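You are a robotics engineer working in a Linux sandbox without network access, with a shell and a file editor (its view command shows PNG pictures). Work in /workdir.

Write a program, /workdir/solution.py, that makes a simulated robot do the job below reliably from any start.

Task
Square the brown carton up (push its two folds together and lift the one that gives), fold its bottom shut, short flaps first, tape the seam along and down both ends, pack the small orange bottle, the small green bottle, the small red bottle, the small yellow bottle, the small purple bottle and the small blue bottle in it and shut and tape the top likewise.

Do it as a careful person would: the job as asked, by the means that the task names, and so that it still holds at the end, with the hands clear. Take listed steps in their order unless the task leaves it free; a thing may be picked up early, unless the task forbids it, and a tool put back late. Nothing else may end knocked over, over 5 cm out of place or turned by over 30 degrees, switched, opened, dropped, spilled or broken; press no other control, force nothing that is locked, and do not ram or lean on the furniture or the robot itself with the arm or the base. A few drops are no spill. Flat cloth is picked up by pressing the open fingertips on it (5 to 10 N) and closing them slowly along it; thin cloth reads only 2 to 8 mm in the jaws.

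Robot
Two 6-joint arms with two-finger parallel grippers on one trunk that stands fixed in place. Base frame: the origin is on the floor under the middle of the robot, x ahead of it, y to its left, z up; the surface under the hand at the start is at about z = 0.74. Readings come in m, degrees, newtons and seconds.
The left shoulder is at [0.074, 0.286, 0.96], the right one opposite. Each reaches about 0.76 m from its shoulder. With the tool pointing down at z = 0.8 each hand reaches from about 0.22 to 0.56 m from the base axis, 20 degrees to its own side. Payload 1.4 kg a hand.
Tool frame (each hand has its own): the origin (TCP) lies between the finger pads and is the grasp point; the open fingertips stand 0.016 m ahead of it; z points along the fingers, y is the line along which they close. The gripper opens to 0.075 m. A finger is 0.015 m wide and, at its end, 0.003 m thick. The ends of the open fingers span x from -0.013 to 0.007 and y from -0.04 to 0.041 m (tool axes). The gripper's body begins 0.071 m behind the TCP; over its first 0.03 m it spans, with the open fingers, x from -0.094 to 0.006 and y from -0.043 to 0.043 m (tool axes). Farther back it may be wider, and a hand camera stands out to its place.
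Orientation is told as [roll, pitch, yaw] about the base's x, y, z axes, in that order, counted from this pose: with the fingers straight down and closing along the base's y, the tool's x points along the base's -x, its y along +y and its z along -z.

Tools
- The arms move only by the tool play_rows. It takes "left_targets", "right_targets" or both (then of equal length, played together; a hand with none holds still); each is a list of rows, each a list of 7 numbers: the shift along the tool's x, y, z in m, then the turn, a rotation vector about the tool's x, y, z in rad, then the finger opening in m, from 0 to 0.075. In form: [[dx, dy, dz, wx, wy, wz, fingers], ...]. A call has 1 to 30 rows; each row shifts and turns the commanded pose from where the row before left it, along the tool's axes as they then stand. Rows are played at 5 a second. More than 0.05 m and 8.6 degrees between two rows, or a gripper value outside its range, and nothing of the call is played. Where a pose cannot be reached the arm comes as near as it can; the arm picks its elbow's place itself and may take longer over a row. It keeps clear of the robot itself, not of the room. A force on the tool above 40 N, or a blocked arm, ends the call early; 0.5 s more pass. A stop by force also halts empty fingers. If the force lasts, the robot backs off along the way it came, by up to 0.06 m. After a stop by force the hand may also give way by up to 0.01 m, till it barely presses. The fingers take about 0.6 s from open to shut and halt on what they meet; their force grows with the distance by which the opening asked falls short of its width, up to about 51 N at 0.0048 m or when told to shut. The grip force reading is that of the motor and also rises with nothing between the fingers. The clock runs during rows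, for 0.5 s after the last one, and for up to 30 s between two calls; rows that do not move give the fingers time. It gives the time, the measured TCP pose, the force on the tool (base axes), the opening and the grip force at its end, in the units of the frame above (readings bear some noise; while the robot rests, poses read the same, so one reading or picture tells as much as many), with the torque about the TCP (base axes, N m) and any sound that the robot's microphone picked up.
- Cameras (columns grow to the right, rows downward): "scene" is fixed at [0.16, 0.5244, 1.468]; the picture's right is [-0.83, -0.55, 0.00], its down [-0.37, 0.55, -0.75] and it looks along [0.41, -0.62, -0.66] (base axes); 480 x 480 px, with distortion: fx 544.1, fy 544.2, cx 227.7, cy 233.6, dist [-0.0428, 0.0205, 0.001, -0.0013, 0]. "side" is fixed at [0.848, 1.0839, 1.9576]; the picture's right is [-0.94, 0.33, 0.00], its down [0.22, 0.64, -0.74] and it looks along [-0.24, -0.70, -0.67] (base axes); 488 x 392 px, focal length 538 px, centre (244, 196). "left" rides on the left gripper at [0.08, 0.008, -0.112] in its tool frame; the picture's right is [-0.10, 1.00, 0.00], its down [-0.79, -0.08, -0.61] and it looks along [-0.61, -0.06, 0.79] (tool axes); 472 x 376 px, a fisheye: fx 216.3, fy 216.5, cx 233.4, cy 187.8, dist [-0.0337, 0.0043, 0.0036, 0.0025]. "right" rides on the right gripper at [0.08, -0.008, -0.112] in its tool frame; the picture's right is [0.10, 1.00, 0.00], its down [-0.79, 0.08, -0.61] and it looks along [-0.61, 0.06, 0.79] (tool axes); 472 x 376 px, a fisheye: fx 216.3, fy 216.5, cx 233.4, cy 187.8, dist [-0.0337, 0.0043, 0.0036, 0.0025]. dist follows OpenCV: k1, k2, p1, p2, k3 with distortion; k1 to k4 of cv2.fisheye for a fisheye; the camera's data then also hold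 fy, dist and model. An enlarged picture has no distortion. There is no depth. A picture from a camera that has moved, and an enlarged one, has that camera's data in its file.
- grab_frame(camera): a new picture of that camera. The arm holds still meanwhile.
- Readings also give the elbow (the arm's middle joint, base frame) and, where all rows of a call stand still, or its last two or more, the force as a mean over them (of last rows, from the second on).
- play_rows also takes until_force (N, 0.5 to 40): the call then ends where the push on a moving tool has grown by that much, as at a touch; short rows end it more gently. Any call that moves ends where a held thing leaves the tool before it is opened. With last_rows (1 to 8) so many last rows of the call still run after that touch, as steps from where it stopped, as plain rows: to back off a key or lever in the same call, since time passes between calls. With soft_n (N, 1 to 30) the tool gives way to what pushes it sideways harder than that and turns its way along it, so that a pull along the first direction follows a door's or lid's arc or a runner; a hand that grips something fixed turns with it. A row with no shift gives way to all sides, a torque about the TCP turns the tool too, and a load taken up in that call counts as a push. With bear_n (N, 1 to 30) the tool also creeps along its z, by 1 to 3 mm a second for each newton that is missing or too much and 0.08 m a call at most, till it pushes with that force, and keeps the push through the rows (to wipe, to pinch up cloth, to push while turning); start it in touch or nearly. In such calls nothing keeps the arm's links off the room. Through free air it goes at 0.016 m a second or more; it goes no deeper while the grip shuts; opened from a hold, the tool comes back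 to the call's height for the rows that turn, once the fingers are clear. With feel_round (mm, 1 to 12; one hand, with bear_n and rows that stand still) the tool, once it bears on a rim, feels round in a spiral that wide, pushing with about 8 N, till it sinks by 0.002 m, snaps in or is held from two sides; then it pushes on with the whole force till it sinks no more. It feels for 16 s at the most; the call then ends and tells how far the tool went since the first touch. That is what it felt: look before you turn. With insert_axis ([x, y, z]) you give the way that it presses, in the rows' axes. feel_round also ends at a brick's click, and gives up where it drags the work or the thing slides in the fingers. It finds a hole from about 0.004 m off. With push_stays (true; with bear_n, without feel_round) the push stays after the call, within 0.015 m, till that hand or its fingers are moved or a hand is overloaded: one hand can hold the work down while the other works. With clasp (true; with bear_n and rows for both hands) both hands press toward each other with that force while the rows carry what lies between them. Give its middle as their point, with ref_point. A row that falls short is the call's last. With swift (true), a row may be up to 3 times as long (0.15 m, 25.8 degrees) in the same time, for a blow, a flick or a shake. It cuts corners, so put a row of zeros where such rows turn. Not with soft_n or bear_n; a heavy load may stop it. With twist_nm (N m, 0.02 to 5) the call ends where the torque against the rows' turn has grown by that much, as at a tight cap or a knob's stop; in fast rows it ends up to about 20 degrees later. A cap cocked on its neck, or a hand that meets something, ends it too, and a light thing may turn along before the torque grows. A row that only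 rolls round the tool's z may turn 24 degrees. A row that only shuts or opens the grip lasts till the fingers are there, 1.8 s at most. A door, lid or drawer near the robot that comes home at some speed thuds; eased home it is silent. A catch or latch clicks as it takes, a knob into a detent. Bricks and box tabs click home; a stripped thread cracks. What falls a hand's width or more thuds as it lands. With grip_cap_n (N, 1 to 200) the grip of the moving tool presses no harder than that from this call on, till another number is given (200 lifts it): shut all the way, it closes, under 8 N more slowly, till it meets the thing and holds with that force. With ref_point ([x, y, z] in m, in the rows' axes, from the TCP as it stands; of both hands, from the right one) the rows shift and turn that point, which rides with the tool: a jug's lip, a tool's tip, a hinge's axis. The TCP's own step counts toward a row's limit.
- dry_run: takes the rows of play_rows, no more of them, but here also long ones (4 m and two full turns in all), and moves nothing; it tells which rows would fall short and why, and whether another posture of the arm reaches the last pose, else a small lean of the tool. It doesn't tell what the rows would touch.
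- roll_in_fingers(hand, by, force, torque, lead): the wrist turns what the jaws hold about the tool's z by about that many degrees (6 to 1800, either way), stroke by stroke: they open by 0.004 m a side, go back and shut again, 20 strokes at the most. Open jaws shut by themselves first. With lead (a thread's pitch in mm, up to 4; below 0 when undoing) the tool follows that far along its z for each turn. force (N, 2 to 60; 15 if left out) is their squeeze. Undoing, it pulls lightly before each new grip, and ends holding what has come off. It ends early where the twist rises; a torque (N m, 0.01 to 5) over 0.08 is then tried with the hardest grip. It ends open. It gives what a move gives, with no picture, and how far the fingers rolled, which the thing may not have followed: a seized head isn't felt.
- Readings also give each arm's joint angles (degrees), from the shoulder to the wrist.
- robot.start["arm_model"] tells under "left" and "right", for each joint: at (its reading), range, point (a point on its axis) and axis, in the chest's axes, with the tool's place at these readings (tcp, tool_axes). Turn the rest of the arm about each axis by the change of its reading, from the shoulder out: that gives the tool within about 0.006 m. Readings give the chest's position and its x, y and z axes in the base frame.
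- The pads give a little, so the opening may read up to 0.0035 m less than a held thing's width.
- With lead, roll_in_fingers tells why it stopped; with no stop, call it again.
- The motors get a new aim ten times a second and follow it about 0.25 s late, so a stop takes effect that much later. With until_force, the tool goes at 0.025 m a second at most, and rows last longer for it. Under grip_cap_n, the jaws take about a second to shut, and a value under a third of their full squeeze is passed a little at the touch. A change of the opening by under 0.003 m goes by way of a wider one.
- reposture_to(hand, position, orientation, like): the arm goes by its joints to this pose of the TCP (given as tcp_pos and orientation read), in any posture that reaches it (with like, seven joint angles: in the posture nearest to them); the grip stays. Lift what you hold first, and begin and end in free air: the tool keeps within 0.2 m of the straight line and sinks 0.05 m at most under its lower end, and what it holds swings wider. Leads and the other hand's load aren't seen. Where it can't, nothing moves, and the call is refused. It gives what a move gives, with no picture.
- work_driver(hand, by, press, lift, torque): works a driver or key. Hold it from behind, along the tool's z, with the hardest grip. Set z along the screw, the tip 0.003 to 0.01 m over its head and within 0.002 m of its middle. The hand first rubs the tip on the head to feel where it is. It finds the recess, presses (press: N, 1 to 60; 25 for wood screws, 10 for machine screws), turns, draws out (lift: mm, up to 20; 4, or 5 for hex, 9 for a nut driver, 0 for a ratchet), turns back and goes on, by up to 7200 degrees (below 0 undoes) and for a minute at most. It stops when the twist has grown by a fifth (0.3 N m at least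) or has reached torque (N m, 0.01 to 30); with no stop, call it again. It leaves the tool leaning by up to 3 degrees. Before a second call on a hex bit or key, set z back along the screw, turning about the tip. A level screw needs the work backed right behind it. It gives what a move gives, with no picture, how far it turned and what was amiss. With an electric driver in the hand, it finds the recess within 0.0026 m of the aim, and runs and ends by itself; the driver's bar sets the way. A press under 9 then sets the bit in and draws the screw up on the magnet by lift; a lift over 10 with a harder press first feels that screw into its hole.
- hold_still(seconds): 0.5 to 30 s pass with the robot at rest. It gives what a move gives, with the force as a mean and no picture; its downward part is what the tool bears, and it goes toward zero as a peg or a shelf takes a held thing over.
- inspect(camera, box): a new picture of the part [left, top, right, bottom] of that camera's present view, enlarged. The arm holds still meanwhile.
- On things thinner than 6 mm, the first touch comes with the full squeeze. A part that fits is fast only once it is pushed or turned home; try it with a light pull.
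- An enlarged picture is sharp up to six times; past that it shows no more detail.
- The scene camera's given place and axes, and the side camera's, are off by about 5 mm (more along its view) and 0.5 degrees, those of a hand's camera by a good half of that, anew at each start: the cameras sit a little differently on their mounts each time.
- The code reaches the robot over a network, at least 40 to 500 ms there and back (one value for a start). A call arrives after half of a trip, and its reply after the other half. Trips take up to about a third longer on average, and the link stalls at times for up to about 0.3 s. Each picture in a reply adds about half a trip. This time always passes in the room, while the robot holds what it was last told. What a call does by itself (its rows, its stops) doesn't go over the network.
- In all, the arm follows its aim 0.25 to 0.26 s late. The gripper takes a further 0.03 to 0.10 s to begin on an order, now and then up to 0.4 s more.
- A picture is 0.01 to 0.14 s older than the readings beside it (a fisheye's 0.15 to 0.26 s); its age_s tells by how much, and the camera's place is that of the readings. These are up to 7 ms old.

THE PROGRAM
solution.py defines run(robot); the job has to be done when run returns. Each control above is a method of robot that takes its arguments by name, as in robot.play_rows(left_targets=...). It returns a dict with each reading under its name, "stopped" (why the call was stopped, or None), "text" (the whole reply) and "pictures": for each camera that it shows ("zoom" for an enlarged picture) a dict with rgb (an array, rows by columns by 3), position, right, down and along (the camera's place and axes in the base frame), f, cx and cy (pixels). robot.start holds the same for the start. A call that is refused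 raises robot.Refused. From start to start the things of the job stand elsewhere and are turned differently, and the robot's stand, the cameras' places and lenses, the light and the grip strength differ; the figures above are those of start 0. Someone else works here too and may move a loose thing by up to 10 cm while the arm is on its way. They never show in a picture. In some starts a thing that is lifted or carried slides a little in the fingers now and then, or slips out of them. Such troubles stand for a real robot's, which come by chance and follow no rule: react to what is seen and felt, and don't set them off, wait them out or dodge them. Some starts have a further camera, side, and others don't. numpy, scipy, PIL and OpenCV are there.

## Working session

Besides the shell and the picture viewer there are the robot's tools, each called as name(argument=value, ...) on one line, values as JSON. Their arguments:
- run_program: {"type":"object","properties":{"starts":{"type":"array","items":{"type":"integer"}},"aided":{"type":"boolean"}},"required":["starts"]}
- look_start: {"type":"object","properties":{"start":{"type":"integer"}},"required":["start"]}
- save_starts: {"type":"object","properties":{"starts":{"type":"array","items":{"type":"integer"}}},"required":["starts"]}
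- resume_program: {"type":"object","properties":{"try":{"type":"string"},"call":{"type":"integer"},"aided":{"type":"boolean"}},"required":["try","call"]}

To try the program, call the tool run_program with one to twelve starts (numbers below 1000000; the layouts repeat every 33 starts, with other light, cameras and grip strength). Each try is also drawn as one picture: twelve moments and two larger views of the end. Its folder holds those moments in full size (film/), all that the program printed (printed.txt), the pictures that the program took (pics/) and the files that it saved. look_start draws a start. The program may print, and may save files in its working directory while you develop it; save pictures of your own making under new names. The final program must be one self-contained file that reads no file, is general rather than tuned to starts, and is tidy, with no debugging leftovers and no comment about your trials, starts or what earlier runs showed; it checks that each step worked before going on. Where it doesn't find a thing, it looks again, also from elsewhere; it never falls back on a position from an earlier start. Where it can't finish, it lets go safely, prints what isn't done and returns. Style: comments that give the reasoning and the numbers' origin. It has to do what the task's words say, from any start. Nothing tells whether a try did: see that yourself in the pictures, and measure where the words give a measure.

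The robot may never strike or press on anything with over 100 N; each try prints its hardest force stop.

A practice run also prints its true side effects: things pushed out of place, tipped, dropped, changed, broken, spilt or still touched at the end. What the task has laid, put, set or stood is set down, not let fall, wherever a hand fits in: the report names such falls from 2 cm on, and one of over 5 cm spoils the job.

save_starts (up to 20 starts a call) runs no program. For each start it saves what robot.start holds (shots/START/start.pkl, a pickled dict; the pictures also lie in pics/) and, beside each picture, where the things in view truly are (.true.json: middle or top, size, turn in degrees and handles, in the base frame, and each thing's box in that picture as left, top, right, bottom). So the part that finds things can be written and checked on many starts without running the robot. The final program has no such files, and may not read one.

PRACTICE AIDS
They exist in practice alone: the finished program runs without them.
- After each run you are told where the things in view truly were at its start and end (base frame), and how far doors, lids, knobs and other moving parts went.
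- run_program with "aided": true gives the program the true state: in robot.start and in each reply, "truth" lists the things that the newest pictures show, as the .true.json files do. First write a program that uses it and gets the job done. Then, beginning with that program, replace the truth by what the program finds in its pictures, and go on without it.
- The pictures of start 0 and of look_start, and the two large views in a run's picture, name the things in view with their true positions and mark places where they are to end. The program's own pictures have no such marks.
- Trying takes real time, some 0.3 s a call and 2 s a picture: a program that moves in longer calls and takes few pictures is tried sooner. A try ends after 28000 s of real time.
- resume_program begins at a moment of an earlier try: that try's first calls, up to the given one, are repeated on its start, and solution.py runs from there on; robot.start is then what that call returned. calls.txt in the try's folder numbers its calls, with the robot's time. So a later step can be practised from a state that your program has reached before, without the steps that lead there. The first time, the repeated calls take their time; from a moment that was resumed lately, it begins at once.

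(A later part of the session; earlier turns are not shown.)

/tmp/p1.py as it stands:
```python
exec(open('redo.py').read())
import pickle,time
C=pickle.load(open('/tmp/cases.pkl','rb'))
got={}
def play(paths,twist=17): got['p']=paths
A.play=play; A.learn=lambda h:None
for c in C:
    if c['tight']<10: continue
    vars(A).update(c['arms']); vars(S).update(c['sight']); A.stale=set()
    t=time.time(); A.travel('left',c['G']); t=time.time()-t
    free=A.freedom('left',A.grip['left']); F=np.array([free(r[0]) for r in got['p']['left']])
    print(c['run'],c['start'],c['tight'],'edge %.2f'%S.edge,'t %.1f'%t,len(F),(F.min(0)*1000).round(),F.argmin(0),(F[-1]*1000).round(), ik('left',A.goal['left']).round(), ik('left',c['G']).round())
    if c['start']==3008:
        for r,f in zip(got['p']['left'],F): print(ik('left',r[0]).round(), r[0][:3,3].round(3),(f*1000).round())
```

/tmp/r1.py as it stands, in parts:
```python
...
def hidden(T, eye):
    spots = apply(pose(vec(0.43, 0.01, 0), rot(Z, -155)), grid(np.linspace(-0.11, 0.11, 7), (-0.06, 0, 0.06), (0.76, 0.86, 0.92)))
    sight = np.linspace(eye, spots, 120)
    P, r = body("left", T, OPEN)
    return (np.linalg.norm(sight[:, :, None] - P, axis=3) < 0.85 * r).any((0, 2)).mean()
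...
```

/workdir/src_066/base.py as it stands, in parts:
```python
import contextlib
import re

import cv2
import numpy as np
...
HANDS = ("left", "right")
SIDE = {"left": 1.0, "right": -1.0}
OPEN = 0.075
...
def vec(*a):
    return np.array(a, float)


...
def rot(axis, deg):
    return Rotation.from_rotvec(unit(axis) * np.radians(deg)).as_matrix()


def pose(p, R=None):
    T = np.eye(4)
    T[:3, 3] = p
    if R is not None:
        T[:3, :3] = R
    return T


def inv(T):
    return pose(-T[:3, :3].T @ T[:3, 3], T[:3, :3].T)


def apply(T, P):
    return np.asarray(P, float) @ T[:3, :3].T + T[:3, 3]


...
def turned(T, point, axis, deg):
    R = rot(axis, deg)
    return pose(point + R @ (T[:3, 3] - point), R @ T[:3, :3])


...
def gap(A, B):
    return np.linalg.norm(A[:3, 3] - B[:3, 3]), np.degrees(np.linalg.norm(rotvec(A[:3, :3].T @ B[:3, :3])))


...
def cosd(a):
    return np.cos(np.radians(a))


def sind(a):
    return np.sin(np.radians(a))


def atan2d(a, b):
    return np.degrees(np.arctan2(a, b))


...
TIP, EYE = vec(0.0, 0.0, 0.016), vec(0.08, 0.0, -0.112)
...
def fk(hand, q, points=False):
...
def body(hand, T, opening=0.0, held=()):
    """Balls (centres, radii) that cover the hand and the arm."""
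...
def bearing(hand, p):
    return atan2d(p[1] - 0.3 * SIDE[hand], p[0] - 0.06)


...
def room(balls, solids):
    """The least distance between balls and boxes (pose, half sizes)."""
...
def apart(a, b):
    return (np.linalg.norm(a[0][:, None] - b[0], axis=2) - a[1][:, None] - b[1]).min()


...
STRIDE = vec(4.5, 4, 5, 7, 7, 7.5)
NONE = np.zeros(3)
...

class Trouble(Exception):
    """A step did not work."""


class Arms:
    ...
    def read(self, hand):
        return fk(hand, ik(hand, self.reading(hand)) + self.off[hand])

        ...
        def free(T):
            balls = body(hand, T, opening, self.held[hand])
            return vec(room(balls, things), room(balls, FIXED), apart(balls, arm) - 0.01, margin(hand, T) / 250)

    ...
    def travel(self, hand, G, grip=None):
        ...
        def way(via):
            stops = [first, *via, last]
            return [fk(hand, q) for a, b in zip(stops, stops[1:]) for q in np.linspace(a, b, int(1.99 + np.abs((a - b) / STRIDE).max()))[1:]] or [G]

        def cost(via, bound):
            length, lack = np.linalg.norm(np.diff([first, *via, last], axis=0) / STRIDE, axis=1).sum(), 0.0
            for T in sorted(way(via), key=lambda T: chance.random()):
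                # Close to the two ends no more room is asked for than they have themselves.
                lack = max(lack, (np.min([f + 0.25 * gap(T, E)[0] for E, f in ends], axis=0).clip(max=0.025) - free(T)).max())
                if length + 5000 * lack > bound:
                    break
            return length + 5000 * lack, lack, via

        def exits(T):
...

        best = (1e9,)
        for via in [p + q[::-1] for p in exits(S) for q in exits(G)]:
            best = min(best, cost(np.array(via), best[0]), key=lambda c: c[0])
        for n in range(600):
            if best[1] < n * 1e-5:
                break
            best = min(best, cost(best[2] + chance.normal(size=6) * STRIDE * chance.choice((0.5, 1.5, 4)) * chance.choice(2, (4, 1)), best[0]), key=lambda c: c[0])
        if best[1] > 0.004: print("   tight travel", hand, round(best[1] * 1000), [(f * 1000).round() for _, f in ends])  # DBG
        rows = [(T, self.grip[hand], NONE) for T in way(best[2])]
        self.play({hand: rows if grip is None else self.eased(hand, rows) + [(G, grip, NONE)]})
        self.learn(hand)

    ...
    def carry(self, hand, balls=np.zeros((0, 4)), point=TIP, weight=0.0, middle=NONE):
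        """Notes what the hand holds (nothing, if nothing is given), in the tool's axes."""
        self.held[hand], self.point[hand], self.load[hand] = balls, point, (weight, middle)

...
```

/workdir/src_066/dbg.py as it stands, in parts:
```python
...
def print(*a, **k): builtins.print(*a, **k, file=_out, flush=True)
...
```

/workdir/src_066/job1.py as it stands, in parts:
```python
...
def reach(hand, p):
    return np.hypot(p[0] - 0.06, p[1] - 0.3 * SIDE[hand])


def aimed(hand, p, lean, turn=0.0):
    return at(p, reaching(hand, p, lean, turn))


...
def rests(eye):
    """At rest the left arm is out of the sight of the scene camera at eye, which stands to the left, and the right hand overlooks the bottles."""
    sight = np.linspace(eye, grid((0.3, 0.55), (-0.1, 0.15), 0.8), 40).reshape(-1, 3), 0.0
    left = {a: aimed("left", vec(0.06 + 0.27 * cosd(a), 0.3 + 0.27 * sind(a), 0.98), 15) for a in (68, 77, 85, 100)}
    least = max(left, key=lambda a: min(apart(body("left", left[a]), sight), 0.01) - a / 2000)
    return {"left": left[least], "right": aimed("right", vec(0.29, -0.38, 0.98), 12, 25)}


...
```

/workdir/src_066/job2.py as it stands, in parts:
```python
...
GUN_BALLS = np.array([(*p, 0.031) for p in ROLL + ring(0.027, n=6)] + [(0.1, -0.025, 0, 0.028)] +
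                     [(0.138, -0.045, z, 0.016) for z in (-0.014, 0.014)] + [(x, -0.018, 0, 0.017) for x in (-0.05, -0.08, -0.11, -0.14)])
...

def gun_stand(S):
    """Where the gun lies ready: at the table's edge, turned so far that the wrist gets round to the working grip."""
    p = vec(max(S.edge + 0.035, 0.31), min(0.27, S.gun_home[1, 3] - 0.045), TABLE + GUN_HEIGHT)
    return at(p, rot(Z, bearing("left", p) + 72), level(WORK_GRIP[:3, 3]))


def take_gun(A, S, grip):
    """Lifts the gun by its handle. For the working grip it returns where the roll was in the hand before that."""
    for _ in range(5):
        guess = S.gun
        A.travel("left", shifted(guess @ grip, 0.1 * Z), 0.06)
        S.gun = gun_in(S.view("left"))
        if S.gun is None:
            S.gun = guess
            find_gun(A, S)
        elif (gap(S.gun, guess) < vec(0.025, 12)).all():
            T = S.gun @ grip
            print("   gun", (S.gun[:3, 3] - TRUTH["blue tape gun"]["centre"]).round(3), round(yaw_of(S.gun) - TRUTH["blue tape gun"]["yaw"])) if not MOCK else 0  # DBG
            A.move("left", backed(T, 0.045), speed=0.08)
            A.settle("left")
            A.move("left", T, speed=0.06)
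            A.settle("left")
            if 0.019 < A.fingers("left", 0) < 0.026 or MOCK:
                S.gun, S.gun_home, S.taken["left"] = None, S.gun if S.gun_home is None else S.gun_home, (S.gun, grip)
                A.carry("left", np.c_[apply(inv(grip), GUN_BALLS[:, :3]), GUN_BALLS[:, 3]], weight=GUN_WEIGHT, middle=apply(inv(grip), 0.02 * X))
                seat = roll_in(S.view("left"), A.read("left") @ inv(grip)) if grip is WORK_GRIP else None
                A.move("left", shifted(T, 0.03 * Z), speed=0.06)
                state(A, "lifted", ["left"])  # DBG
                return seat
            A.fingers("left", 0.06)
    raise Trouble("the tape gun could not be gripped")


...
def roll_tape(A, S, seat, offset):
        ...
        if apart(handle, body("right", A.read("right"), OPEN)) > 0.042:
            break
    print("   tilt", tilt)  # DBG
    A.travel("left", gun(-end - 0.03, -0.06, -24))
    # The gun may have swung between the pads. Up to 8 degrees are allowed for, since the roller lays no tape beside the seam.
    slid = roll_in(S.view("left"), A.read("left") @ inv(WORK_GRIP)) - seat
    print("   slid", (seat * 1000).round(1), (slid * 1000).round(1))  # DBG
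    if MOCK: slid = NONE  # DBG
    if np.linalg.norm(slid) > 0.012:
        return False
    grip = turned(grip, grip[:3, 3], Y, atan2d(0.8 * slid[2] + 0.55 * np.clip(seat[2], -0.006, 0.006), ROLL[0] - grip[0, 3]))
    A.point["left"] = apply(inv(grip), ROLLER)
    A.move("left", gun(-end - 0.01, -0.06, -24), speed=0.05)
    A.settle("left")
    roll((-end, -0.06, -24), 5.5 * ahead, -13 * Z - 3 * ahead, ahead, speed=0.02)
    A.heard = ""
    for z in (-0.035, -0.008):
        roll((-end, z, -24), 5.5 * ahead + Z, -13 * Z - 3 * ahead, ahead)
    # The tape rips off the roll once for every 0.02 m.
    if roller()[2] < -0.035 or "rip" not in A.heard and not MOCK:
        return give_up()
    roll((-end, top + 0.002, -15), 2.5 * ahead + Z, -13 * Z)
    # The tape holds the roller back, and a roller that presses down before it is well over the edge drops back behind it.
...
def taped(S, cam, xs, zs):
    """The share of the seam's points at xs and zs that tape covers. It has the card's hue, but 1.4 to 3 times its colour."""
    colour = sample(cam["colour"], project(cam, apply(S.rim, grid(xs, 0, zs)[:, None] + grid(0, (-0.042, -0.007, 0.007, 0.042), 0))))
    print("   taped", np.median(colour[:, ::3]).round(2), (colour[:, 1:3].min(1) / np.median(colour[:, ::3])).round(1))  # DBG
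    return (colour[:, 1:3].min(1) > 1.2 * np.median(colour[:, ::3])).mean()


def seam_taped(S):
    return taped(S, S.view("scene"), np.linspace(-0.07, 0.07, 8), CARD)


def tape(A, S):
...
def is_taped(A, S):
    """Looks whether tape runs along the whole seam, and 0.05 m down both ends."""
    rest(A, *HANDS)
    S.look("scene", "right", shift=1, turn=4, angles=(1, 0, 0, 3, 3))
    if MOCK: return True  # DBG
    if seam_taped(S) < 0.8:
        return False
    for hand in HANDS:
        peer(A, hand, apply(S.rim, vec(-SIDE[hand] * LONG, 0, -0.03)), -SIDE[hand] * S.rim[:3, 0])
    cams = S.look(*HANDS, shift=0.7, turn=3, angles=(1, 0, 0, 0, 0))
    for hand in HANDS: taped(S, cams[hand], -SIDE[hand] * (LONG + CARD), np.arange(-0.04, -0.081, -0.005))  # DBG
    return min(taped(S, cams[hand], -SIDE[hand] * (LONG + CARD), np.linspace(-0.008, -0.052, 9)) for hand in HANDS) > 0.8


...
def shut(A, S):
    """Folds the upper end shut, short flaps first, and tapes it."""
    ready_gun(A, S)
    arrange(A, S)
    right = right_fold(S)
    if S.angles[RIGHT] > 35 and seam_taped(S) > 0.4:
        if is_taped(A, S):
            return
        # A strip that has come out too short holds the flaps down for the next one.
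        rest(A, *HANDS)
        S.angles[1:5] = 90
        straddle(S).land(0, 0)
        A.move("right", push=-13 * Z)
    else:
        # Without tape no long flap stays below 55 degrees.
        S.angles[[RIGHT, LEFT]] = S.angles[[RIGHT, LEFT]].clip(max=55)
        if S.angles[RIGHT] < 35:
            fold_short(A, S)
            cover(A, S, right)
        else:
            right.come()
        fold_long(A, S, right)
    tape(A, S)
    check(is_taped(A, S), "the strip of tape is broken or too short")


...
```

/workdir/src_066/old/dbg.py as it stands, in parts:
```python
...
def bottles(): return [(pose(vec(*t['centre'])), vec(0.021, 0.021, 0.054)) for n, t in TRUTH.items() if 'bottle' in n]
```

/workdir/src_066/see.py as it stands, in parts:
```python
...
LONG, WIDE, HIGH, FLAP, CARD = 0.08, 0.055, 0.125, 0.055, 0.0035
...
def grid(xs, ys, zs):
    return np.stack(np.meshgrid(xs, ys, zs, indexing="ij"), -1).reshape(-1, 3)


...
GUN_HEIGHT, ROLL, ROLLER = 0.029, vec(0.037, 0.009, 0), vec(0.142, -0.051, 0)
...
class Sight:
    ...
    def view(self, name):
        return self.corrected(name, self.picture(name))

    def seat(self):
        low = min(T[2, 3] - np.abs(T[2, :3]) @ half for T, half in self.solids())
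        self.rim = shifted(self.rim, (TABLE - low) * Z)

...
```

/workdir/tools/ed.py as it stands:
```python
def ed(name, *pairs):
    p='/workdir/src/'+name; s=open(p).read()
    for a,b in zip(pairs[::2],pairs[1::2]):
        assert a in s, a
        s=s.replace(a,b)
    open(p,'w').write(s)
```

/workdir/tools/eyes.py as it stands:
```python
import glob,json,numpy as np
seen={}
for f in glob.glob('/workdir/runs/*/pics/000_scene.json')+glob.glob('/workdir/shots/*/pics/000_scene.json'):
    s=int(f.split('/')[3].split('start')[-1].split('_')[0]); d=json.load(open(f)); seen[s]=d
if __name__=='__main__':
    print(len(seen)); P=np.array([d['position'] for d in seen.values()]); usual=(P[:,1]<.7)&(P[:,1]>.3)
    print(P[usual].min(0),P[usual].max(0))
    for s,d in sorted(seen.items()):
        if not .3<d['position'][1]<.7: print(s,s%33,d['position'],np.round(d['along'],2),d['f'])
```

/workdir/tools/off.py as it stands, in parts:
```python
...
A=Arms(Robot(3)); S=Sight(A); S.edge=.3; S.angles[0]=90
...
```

```bash
cd /workdir/tools; python3 - <<'E'
from ed import ed
ed('base.py','''import contextlib
import re
''','''import contextlib
import itertools
import re
''','''class Trouble(Exception):''','''def strides(a, b):
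    return np.linspace(a, b, int(1.99 + np.abs((a - b) / STRIDE).max()))[1:]


def threaded(first, last, lack, most):
    """The stops on a way through a narrow gap, or None. Two trees of ways grow from its ends till they meet, content with less and less room."""
    trees, chance = ([[first]], [[last]]), np.random.default_rng(0)

    def clear(q):
        return lack(q) < slack

    def grow(tree, aim):
        way = min(tree, key=lambda way: np.linalg.norm((way[-1] - aim) / STRIDE))
        for q in itertools.takewhile(clear, strides(way[-1], aim)):
            way = way + [q]
            tree.append(way)
        return way

    for n, slack in enumerate(np.arange(0.002, most, 4e-6)):
        tree, other = trees[n % 2], trees[1 - n % 2]
        a = grow(tree, tree[chance.integers(len(tree))][-1] + chance.normal(size=6) * STRIDE * chance.choice((1, 3)))
        b = grow(other, a[-1])
        if np.allclose(a[-1], b[-1]):
            ahead, stops = b + a[::-1] if n % 2 else a + b[::-1], []
            while len(ahead) > 1:
                ahead = ahead[next(k for k in range(len(ahead) - 1, 0, -1) if k == 1 or all(map(clear, strides(ahead[0], ahead[k])))):]
                stops.append(ahead[0])
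            return stops


class Trouble(Exception):''','''            return [fk(hand, q) for a, b in zip(stops, stops[1:]) for q in np.linspace(a, b, int(1.99 + np.abs((a - b) / STRIDE).max()))[1:]] or [G]

        def cost(via, bound):
            length, lack = np.linalg.norm(np.diff([first, *via, last], axis=0) / STRIDE, axis=1).sum(), 0.0
            for T in sorted(way(via), key=lambda T: chance.random()):
                # Close to the two ends no more room is asked for than they have themselves.
                lack = max(lack, (np.min([f + 0.25 * gap(T, E)[0] for E, f in ends], axis=0).clip(max=0.025) - free(T)).max())
                if length + 5000 * lack > bound:
                    break
            return length + 5000 * lack, lack, via
''','''            return [q for a, b in zip(stops, stops[1:]) for q in strides(a, b)] or [last]

        def lack(q):
            # Close to the two ends no more room is asked for than they have themselves.
            T = fk(hand, q)
            return (np.min([f + 0.25 * gap(T, E)[0] for E, f in ends], axis=0).clip(max=0.025) - free(T)).max()

        def cost(via, bound):
            length, worst = np.linalg.norm(np.diff([first, *via, last], axis=0) / STRIDE, axis=1).sum(), 0.0
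            for q in sorted(way(via), key=lambda q: chance.random()):
                worst = max(worst, lack(q))
                if length + 5000 * worst > bound:
                    break
            return length + 5000 * worst, worst, via
''','''        if best[1] > 0.004: print("   tight travel", hand, round(best[1] * 1000), [(f * 1000).round() for _, f in ends])  # DBG
        rows = [(T, self.grip[hand], NONE) for T in way(best[2])]
''','''        via = best[1] > 0.008 and threaded(first, last, lack, min(best[1] - 0.002, 0.018)) or best[2]
        if best[1] > 0.004: print("   tight travel", hand, round(best[1] * 1000), round(max(map(lack, way(via))) * 1000), len(way(via)), [(f * 1000).round() for _, f in ends])  # DBG
        rows = [(fk(hand, q), self.grip[hand], NONE) for q in way(via)]
''')
ed('job1.py','''    """At rest the left arm is out of the sight of the scene camera at eye, which stands to the left, and the right hand overlooks the bottles."""
    sight = np.linspace(eye, grid((0.3, 0.55), (-0.1, 0.15), 0.8), 40).reshape(-1, 3), 0.0
    left = {a: aimed("left", vec(0.06 + 0.27 * cosd(a), 0.3 + 0.27 * sind(a), 0.98), 15) for a in (68, 77, 85, 100)}
    least = max(left, key=lambda a: min(apart(body("left", left[a]), sight), 0.01) - a / 2000)
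    return {"left": left[least], "right": aimed("right", vec(0.29, -0.38, 0.98), 12, 25)}
''','''    """At rest the left arm hides as little of the carton as it can from the scene camera at eye, and the right hand overlooks the bottles."""
    sight = np.linspace(eye, apply(pose(vec(0.43, 0.01, 0), rot(Z, 25)), grid(np.linspace(-0.12, 0.12, 7), (-0.08, 0, 0.08), (0.76, 0.86, 0.92))), 120)

    def cost(T):
        centres, radii = body("left", T, OPEN)
        return (np.linalg.norm(sight[:, :, None] - centres, axis=3) < 0.85 * radii).any((0, 2)).mean() + 0.5 * np.hypot(T[0, 3] - 0.16, 2 * (T[1, 3] - 0.55))

    left = [aimed("left", vec(0.06 + r * cosd(a), 0.3 + r * sind(a), 0.98), 15) for r, a, _ in grid((0.27, 0.42), (68, 77, 85, 100, 115), 0)]
    return {"left": min(left, key=cost), "right": aimed("right", vec(0.29, -0.38, 0.98), 12, 25)}
''')
ed('job2.py','''    if np.linalg.norm(slid) > 0.012:
        return False
    grip = turned(grip, grip[:3, 3], Y, atan2d(0.8 * slid[2] + 0.55 * np.clip(seat[2], -0.006, 0.006), ROLL[0] - grip[0, 3]))
    A.point["left"] = apply(inv(grip), ROLLER)
''','''    grip = turned(grip, grip[:3, 3], Y, atan2d(0.8 * slid[2] + 0.55 * np.clip(seat[2], -0.006, 0.006), ROLL[0] - grip[0, 3]))
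    A.held["left"], A.point["left"] = gun_balls(grip), apply(inv(grip), ROLLER)
    if np.linalg.norm(slid) > 0.012:
        return False
''','''A.carry("left", np.c_[apply(inv(grip), GUN_BALLS[:, :3]), GUN_BALLS[:, 3]], weight''','''A.carry("left", gun_balls(grip), weight''','''def gun_stand(S):''','''def gun_balls(grip):
    return np.c_[apply(inv(grip), GUN_BALLS[:, :3]), GUN_BALLS[:, 3]]


def gun_stand(S):''')
E
./dev; cat > /tmp/r2.py <<'E'
exec(open('/workdir/tools/off.py').read())
from eyes import seen
import collections
cnt=collections.Counter()
for s,d in sorted(seen.items()):
    p=apply(rests(np.array(d['position']))['left'],TIP); k=(round(bearing('left',p)),round(float(reach('left',p)),2)); cnt[k]+=1
    if k[0]>77 or k[1]>.3: print(s,k)
print(cnt)
E
python3 - < /tmp/r2.py; sed -i "s/if c\['start'\]==3008/if 0/" /tmp/p1.py; timeout 500 python3 - < /tmp/p1.py | cut -c1-110
```

```text
4 (85, 0.27)
1051 (85, 0.27)
2039 (85, 0.27)
2066 (115, 0.27)
2069 (100, 0.27)
3008 (115, 0.42)
Counter({(68, 0.27): 100, (77, 0.27): 5, (85, 0.27): 3, (115, 0.27): 1, (100, 0.27): 1, (115, 0.42): 1})
   tight travel left 18 6 29 [array([ -2.,  25., 106.,  60.]), array([30.,  3., 30., 72.])]
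65 2054 18 edge 0.24 t 12.6 29 [10.  6. 30. 61.] [ 0 28 27 10] [33.  6. 33. 75.] [  19.    9.  141.   30.   90
   tight travel left 27 8 28 [array([10., 25., 56., 60.]), array([30.,  1., 25., 49.])]
65 2061 27 edge 0.26 t 17.0 28 [18.  2. 27. 52.] [ 7 26 26 27] [33.  4. 28. 52.] [  26.   12.  138.   30.   90
   tight travel left 5 5 33 [array([ 95.,  25., 123.,  62.]), array([29.,  2., 34., 72.])]
65 2064 10 edge 0.31 t 7.0 33 [24.  5. 33. 20.] [18 32 27 19] [32.  5. 37. 75.] [  14.   14.  134.   31.   90.
   tight travel left 15 6 31 [array([  3.,  25., 146.,  69.]), array([29.,  2., 26., 72.])]
65 2070 15 edge 0.25 t 17.6 31 [32.  5. 23. 63.] [30 30  6 18] [32.  5. 29. 75.] [  15.    9.  142.   30.   90
   tight travel left 11 11 25 [array([18., 25., 55., 67.]), array([30.,  8., 33., 59.])]
66 2023 11 edge 0.26 t 13.8 25 [15. 11. 20. 57.] [14 24 19 13] [33. 11. 36. 62.] [  29.   12.  138.   30.   90
   tight travel left 14 8 34 [array([ 6., 25., 77., 67.]), array([30., -9., 19., 48.])]
66 2048 14 edge 0.25 t 16.6 34 [17. -6. 17. 51.] [24 33 21 33] [33. -6. 22. 51.] [  25.   10.  140.   30.   90
   tight travel left 23 7 33 [array([18., 25., 49., 66.]), array([30.,  2., 33., 75.])]
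66 2062 23 edge 0.25 t 12.0 33 [19.  5. 18. 56.] [20 32  8 23] [33.  5. 36. 78.] [  30.   12.  137.   31.   90
   tight travel left 12 12 31 [array([ 44.,  25., 129.,  67.]), array([30.,  1., 27., 72.])]
66 2065 12 edge 0.25 t 18.0 31 [13.  4. 28. 34.] [17 30 18 20] [33.  4. 30. 75.] [  16.    9.  142.   30.   90
   tight travel left 21 5 30 [array([ 16.,  25., 106.,  72.]), array([30.,  6., 37., 62.])]
66 2069 25 edge 0.30 t 12.2 30 [33.  9. 20. 65.] [29 29 16 29] [33.  9. 40. 65.] [ 16.  12. 137.  31.  90. -99
   tight travel left 28 6 34 [array([ 18.,  25., 129.,  60.]), array([30.,  1., 22., 61.])]
66 3008 28 edge 0.34 t 11.4 34 [21.  4. 19. 40.] [17 33  8 23] [33.  4. 25. 64.] [  12.   19.  127.   33.   90
```

```bash
cd /workdir; grep -h "^   taped" runs/06[456]_start*/out.txt | awk '{print $2}' | sort | uniq -c | awk '{printf "%s:%s ", $2,$1}'; echo; grep -n '"colour"' src/see.py; sed -n '/^def sorted_out/,/^def /p' src/see.py; cd tools; python3 - <<'E'
exec(open('/workdir/tools/off.py').read())
from eyes import seen
for s,d in sorted(seen.items()):
    eye=np.array(d['position'])
    sight = np.linspace(eye, apply(pose(vec(0.43, 0.01, 0), rot(Z, 25)), grid(np.linspace(-0.12, 0.12, 7), (-0.08, 0, 0.08), (0.76, 0.86, 0.92))), 120)
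    c,r=body('right',rests(eye)['right'],OPEN); h=(np.linalg.norm(sight[:, :, None] - c, axis=3) < 0.85 * r).any((0, 2)).mean()
    if h>0 or eye[1]<0.3: print(s,eye.round(2),round(h,2))
E
```

```text
0.02:1 0.03:7 0.04:6 0.05:25 0.06:6 0.07:2 0.3:2 0.31:3 0.32:12 0.33:46 0.34:66 0.35:51 0.36:10 0.41:1 0.42:4 0.43:12 0.44:30 0.45:38 0.46:19 0.47:8 0.48:10 0.49:2 
51:    return ramp(np.abs(wrap(cam["hue"] - hue)), spread + 8, spread) * ramp(cam["colour"], 0.6 * least, 1.4 * least)
97:    light, colour, clear = (cv2.blur(sample(cam[k], q), (5, 1)) for k in ("light", "colour", "clear"))
112:    dark = cv2.morphologyEx(np.uint8((cam["light"] < -1.0) & (cam["colour"] < 0.35)), cv2.MORPH_OPEN, np.ones((3, 3)))
139:        label = 0.8 * ramp(cam["light"], 0.15, 0.3) * ramp(cam["colour"], 0.25, 0.15)
140:        return dict(cam, cap=shown * ramp(cam["light"], -0.7, -1.1) * ramp(cam["colour"], 0.45, 0.3), body=shown * (tinted(cam, *HUES[colour], 0.42) + label))
167:    best, warm = NONE, cam["colour"] * cosd(cam["hue"] - 45)
def sorted_out(cam, casts):
    """Adds to a picture what its pixels show. Colours are log ratios to the grey table, which undoes cast and exposure."""
    r, g, b = np.log(cv2.GaussianBlur(cam["rgb"].astype(np.float32), (0, 0), 0.7) + 3).transpose(2, 0, 1)
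    values = np.dstack([r - g, g - b, g])
    table = sample(values, project(cam, grid(np.arange(0.3, 0.62, 0.01), np.arange(-0.45, 0.45, 0.01), TABLE))[None])[0]
    grey = [v[(np.hypot(v[:, 0], v[:, 1] - 0.08) < 0.18) & (v[:, 2] > np.log(70))] for v in (table, values[::5, ::5].reshape(-1, 3))]
    # A camera's exposure changes, but its cast stays. So that is taken from the picture that has shown the most of the table.
    *cast, exposure = np.median(grey[len(grey[0]) < 100], axis=0)
    casts.append((len(grey[0]), cast))
    red, yellow, light = (values - np.float32([*max(casts)[1], exposure])).transpose(2, 0, 1)
    cam = dict(cam, light=light, hue=atan2d(yellow, red), colour=np.hypot(red, yellow))
    dark = cv2.morphologyEx(np.uint8((light < -0.7) & (red + yellow < 0.2)), cv2.MORPH_OPEN, np.ones((5, 5)))
    return dict(cam, card=tinted(cam, 55, 12, 0.2) * ramp(light, -1.8, -1.5), tape=tinted(cam, 55, 12, 0.55), blue=tinted(cam, -140, 25, 0.3),
                clear=np.float32(1 - cv2.dilate(dark, np.ones((5, 5)), borderValue=1)))


def on_level(cam, pixel, z):
1014 [ 0.69 -0.45  1.57] 0.0
1015 [ 0.05 -0.47  1.61] 0.1
2014 [0.65 0.3  1.59] 0.0
2047 [0.69 0.27 1.58] 0.0
5017 [0.68 0.24 1.61] 0.0
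```

```bash
cd /workdir/tools; python3 - <<'E'
from ed import ed
ed('job1.py','''    def cost(T):
        centres, radii = body("left", T, OPEN)
        return (np.linalg.norm(sight[:, :, None] - centres, axis=3) < 0.85 * radii).any((0, 2)).mean() + 0.5 * np.hypot(T[0, 3] - 0.16, 2 * (T[1, 3] - 0.55))

    left = [aimed("left", vec(0.06 + r * cosd(a), 0.3 + r * sind(a), 0.98), 15) for r, a, _ in grid((0.27, 0.42), (68, 77, 85, 100, 115), 0)]
    return {"left": min(left, key=cost), "right"''','''    def hidden(T):
        centres, radii = body("left", T, OPEN)
        return (np.linalg.norm(sight[:, :, None] - centres, axis=3) < 0.85 * radii).any((0, 2)).mean()

    left = {r + a / 1000: aimed("left", vec(0.06 + r * cosd(a), 0.3 + r * sind(a), 0.98), 15) for r in (0.27, 0.42) for a in (68, 77, 85, 100, 115)}
    return {"left": left[min(left, key=lambda way: way + hidden(left[way]))], "right"''')
ed('job2.py','''    """The share of the seam's points at xs and zs that tape covers. It has the card's hue, but 1.4 to 3 times its colour."""''',
'''    """Which of the seam's points at xs and zs show tape. It has the card's hue, but 1.4 to 3 times its colour, which is at least 0.3."""''',
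'''    return (colour[:, 1:3].min(1) > 1.2 * np.median(colour[:, ::3])).mean()


def seam_taped(S):
    return taped(S, S.view("scene"), np.linspace(-0.07, 0.07, 8), CARD)
''','''    return colour[:, 1:3].min(1) > 1.2 * max(np.median(colour[:, ::3]), 0.3)


def seam_taped(S, *cams):
    return np.any([taped(S, cam, np.linspace(-0.07, 0.07, 8), CARD) for cam in cams], axis=0)
''','''    if seam_taped(S) < 0.8:
        return False
    for hand in HANDS:''','''    seam = seam_taped(S, S.view("scene"))
    for hand in HANDS:''','''    return min(taped(S, cams[hand], -SIDE[hand] * (LONG + CARD), np.linspace(-0.008, -0.052, 9)) for hand in HANDS) > 0.8
''','''    ends = [taped(S, cams[hand], -SIDE[hand] * (LONG + CARD), np.linspace(-0.008, -0.052, 9)) for hand in HANDS]
    return min(np.mean(part) for part in (seam | seam_taped(S, *cams.values()), *ends)) > 0.8
''','''seam_taped(S) > 0.4:''','''seam_taped(S, S.view("scene")).mean() > 0.4:''')
E
./dev; python3 - < /tmp/r2.py; cd ..; sed -n 112,122p runs/066_start3008/out.txt | cut -c1-230; sed -n 196,226p runs/066_start3008/out.txt | cut -c1-230; sed -n '/^def spread/,/^def right_fold/p' src/job2.py; cat src/devrun.py
```

```text
4 (85, 0.27)
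1051 (85, 0.27)
2039 (85, 0.27)
2066 (115, 0.27)
2069 (100, 0.27)
2076 (85, 0.27)
3008 (115, 0.42)
Counter({(68, 0.27): 98, (77, 0.27): 6, (85, 0.27): 4, (115, 0.27): 1, (100, 0.27): 1, (115, 0.42): 1})
gripped blue #226 | r e(2 1 1; 0 -1 -0) F(-0.8 0.2 2.6) w41.8 | C [0.481, 0.116, 0.742] y-89 t0 W2
   spot [ 0.389 -0.166  0.777] [ 0.387 -0.24   0.74 ] 0.011 [ 38.  40. 122.  26. 134. -80.]
down #229 | r e(-1 3 -6; 1 1 0) F(-0.4 0.2 -0.6) w41.8 | C [0.481, 0.116, 0.742] y-89 t0 W2
  spot#233 right y(-9 6; 0.97) o(-9 8; 0.99) p(-13 4; 0.99) g(-13 6; 0.99) b(-7 4; 0.98)
  spot#234 right y(-10 6; 0.97) o(-9 8; 0.98) p(-13 4; 0.98) g(-13 6; 0.99) b(-7 4; 0.98)
   parted 239 [80.  0.] [14.  2.]
   parted 248 [116.  33.] [56.  2.]
!! 248  ['left hrm can: row 1 (row 1: the arm would meet the other arm; short by 0.031 m and 0.0 degrees)'] [ 0.0366 -0.0221]
Trouble: a pose was out of reach.
end #248 | l e(-0 -0 -0; 0 0 0) F(1.1 -0.2 -1.2) w0.0 | r e(0 0 4; -1 1 0) F(-0.5 0.4 -1.0) w64.8 | C [0.481, 0.116, 0.742] y-89 t0 W2
   parted 256 [6. 0.] [19.  2.]
   anchored left 442 [0.002 0.385] None
   parted 445 [20.  0.] [-2.  2.]
   parted 448 [21.  0.] [-2.  2.]
   anchored left 449 [0.002 0.521] None
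   parted 452 [21.  0.] [-2.  2.]
   parted 456 [27.  0.] [4. 2.]
   anchored left 457 [0.002 0.578] None
   parted 460 [21.  0.] [-2.  2.]
   parted 463 [22.  0.] [-2.  2.]
   parted 466 [22.  0.] [-2.  2.]
pinched #466 | l e(-5 6 -2; -1 -0 0) F(0.1 -0.2 -0.1) w2.6 | C [0.392, 0.077, 0.859] y-153 t90 bB-5 W85
   parted 471 [34.  0.] [10.  2.]
!! 471 stopped in row 12 (left hand): the arm was blocked (arm near the other arm); the commanded pose is now the measured one [] [0.0079 0.0707]
   parted 476 [38.  0.] [10.  2.]
!! 476 stopped in row 3 (left hand): the arm was blocked (arm near the other arm); the commanded pose is now the measured one [] [0.0079 0.0707]
   parted 481 [38.  0.] [10.  2.]
!! 481 stopped in row 3 (left hand): the arm was blocked (arm near the other arm); the commanded pose is now the measured one [] [0.0079 0.0707]
Trouble: the arm was blocked (arm near the other arm).
end #481 | l e(-0 -0 -0; 0 0 0) F(1.3 0.1 0.9) w2.6 | r e(-0 -0 -0; 0 0 0) F(-1.3 0.9 -0.6) w2.6 | C [0.368, 0.049, 0.861] y-152 t89 bB-8 W118
   parted 489 [18.  0.] [11.  2.]
   parted 493 [12.  0.] [17.  2.]
   parted 498 [18.  0.] [17.  2.]
   parted 501 [6. 0.] [20.  2.]
   anchored left 504 [0.001 0.089] None
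   anchored right 508 [0.001 0.1  ] None
   refind None 0.68 0.66
   refind None 0.68 0.65
   refind None 0.68 0.65
  look#510 s q0.68 K(0.402 0.017 0.920; -163) 89 -1 7 -5 -4 0 0 0 0 err(23 -2 -1; -9)
  look#515 slr q0.85 K(0.396 0.016 0.920; -156) 92 -2 1 -8 -5 0 0 -0 0 err(8 -6 -1; -2) [ 0.9 -1.   1.3 -4.1 -0.4  2.7] [-1.7  0.8 -0.4  1.6  0.9  0.7]
  spot#518 right b(-0 -9; 0.97) o(-6 -7; 0.98) y(-8 -9; 0.99) g(-6 -10; 0.99) p(-5 -13; 0.98)
def spread(A, S, hand, flap):
    """Bends a long flap so far out that it springs back to upright."""
    def grip(angle):
        return S.rim @ at(flap_point(flap, angle, 0, 0.038, -CARD / 2), rot(X, SIDE[hand] * (8 - angle)) @ rot(Y, 35) @ axes(-Z, x=X))

    pinch(A, S, hand, lambda: grip(S.angles[flap]), 0.04)
    A.move(hand, [grip(angle) for angle in (0, -8, -16, -24)], push=-3 * Z, speed=0.03)
    A.move(hand, [grip(-14), grip(-5)], speed=0.03)
    S.angles[flap] = -5
    A.fingers(hand, 0.04)
    A.move(hand, backed(grip(-5), 0.05), speed=0.08)
    S.look("scene", hand, shift=1, turn=4)
    state(A, "spread")  # DBG
    rest(A, hand)


def fold_short(A, S):
    """Folds the short flaps in, and leaves one finger of the left hand standing on each."""
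    # A long flap that leans in by 5 degrees locks the upright short ones. After a failed try, a lesser lean is suspect too.
    for hand, flap in zip(HANDS, (LEFT, RIGHT)):
        if S.angles[flap] > 4.5 - 4 * S.failures and S.angles[[NEAR, FAR]].min() < 15:
            spread(A, S, hand, flap)
    far = Fold(S, "left", FAR, -0.012, 0.043, lambda a: rot(Y, 8 - a / 11) @ from_left(32), 0.0375)
    near = Fold(S, "right", NEAR, 0.026, 0.031, lambda a: rot(Z, 160) @ tool(54 - a / 25, a / 30 - 22, 108), -0.0385)
    # An upright flap takes ten times the force that slides the carton, so the left hand holds the far end meanwhile.
    anchored = S.angles[FAR] < 25
    if anchored:
        pinch(A, S, "left", lambda: S.rim @ at(flap_point(FAR, S.angles[FAR], 0.008, 0.02, -CARD / 2), far.lean(0)), 0.06)
    near.come("scene")
    near.bend(78, 92, 0, float(anchored))
    if anchored:
        A.fingers("left", OPEN)
        A.move("left", far.place(S.angles[FAR], 0.018), speed=0.08)
        S.look("left", shift=0.7, turn=4)
    else:
        far.come()
    far.shut(5, 0.8)
    back = S.rim[:3, 0]
    A.both(None, [shifted(A.goal["right"], d) for d in (0.01 * Z + 0.008 * back, 0.035 * Z + 0.066 * back)], (-7 * Z, NONE))


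def right_fold(S):


def run(robot):
    robot, A, S, first = begin(robot)
    names = ['%d%s' % (i, s.__name__) for i, (_, s) in enumerate(STEPS)]
    try:
        for name, (_, step) in list(zip(names, STEPS))[int(''.join(c for c in first if c.isdigit())) if first else 0:STOP]:
            mark(A, name)
            if not achieved(step, A, S): print('GAVE UP'); return
            if 990 <= STARTNO < 1980: return topple(A, S)
            if 3000 <= STARTNO < 3100 and step in (square_up, pack):
                if not worked(upset, A, S): let_go(A, S); take_stock(A, S)
        mark(A, '%dnext' % min(STOP, len(STEPS)))
    except Exception as t:
        import traceback; print('CRASH', traceback.format_exc()); troubled(A)
def upset(A, S):
    if not S.packed:
        pinch_raised(A, S); T = A.goal['right']; U = shifted(turned(T, S.rim[:3, 3], Z, 25 * (-1) ** STARTNO), vec(-0.01, 0.03, 0)); A.move('right', U, speed=0.05); S.rim = U @ inv(T) @ S.rim
        let_go(A, S); take_stock(A, S); S.angles[0] = 82; print('UPSET'); square_up(A, S)
    arrange(A, S)
    for hand, flap in zip(HANDS, (LEFT, RIGHT)): spread(A, S, hand, flap)
def topple(A, S):
    """Practice for raise_bottle: lets bottles go, tilted, a little above the table."""
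    r = np.random.default_rng(STARTNO)
    for colour in sorted(HUES, key=lambda c: reach('right', S.bottles[c]))[1:4]:
        mark(A, '0topple'); take_bottle(A, S, colour, dict.fromkeys((40,), 0.02)); free = A.freedom('right', 0.04); T = shifted(A.goal['right'], 0.04 * Z); T0 = T
        T = max((pose(vec(.06 + .59 * cosd(b), -.3 + .59 * sind(b), T[2, 3]), rot(Z, b - bearing('right', T[:3, 3])) @ T[:3, :3]) for b in range(-8, 35, 3)), key=lambda T: min(free(T)[:3])); A.travel('right', T)
        U = max((turned(T, T[:3, 3], rot(Z, bearing('right', T[:3, 3]) + r.uniform(-30, 30) + 180 * r.integers(2)) @ X, 40) for _ in range(5)), key=lambda U: min(free(U).min(), 0.015))
        A.move('right', [T, U]); A.fingers('right', 0.06); A.carry('right'); A.robot.hold_still(seconds=2); rest(A, 'right')
        if not achieved(find_bottles, A, S): print('GAVE UP'); return
STOP = 99
```

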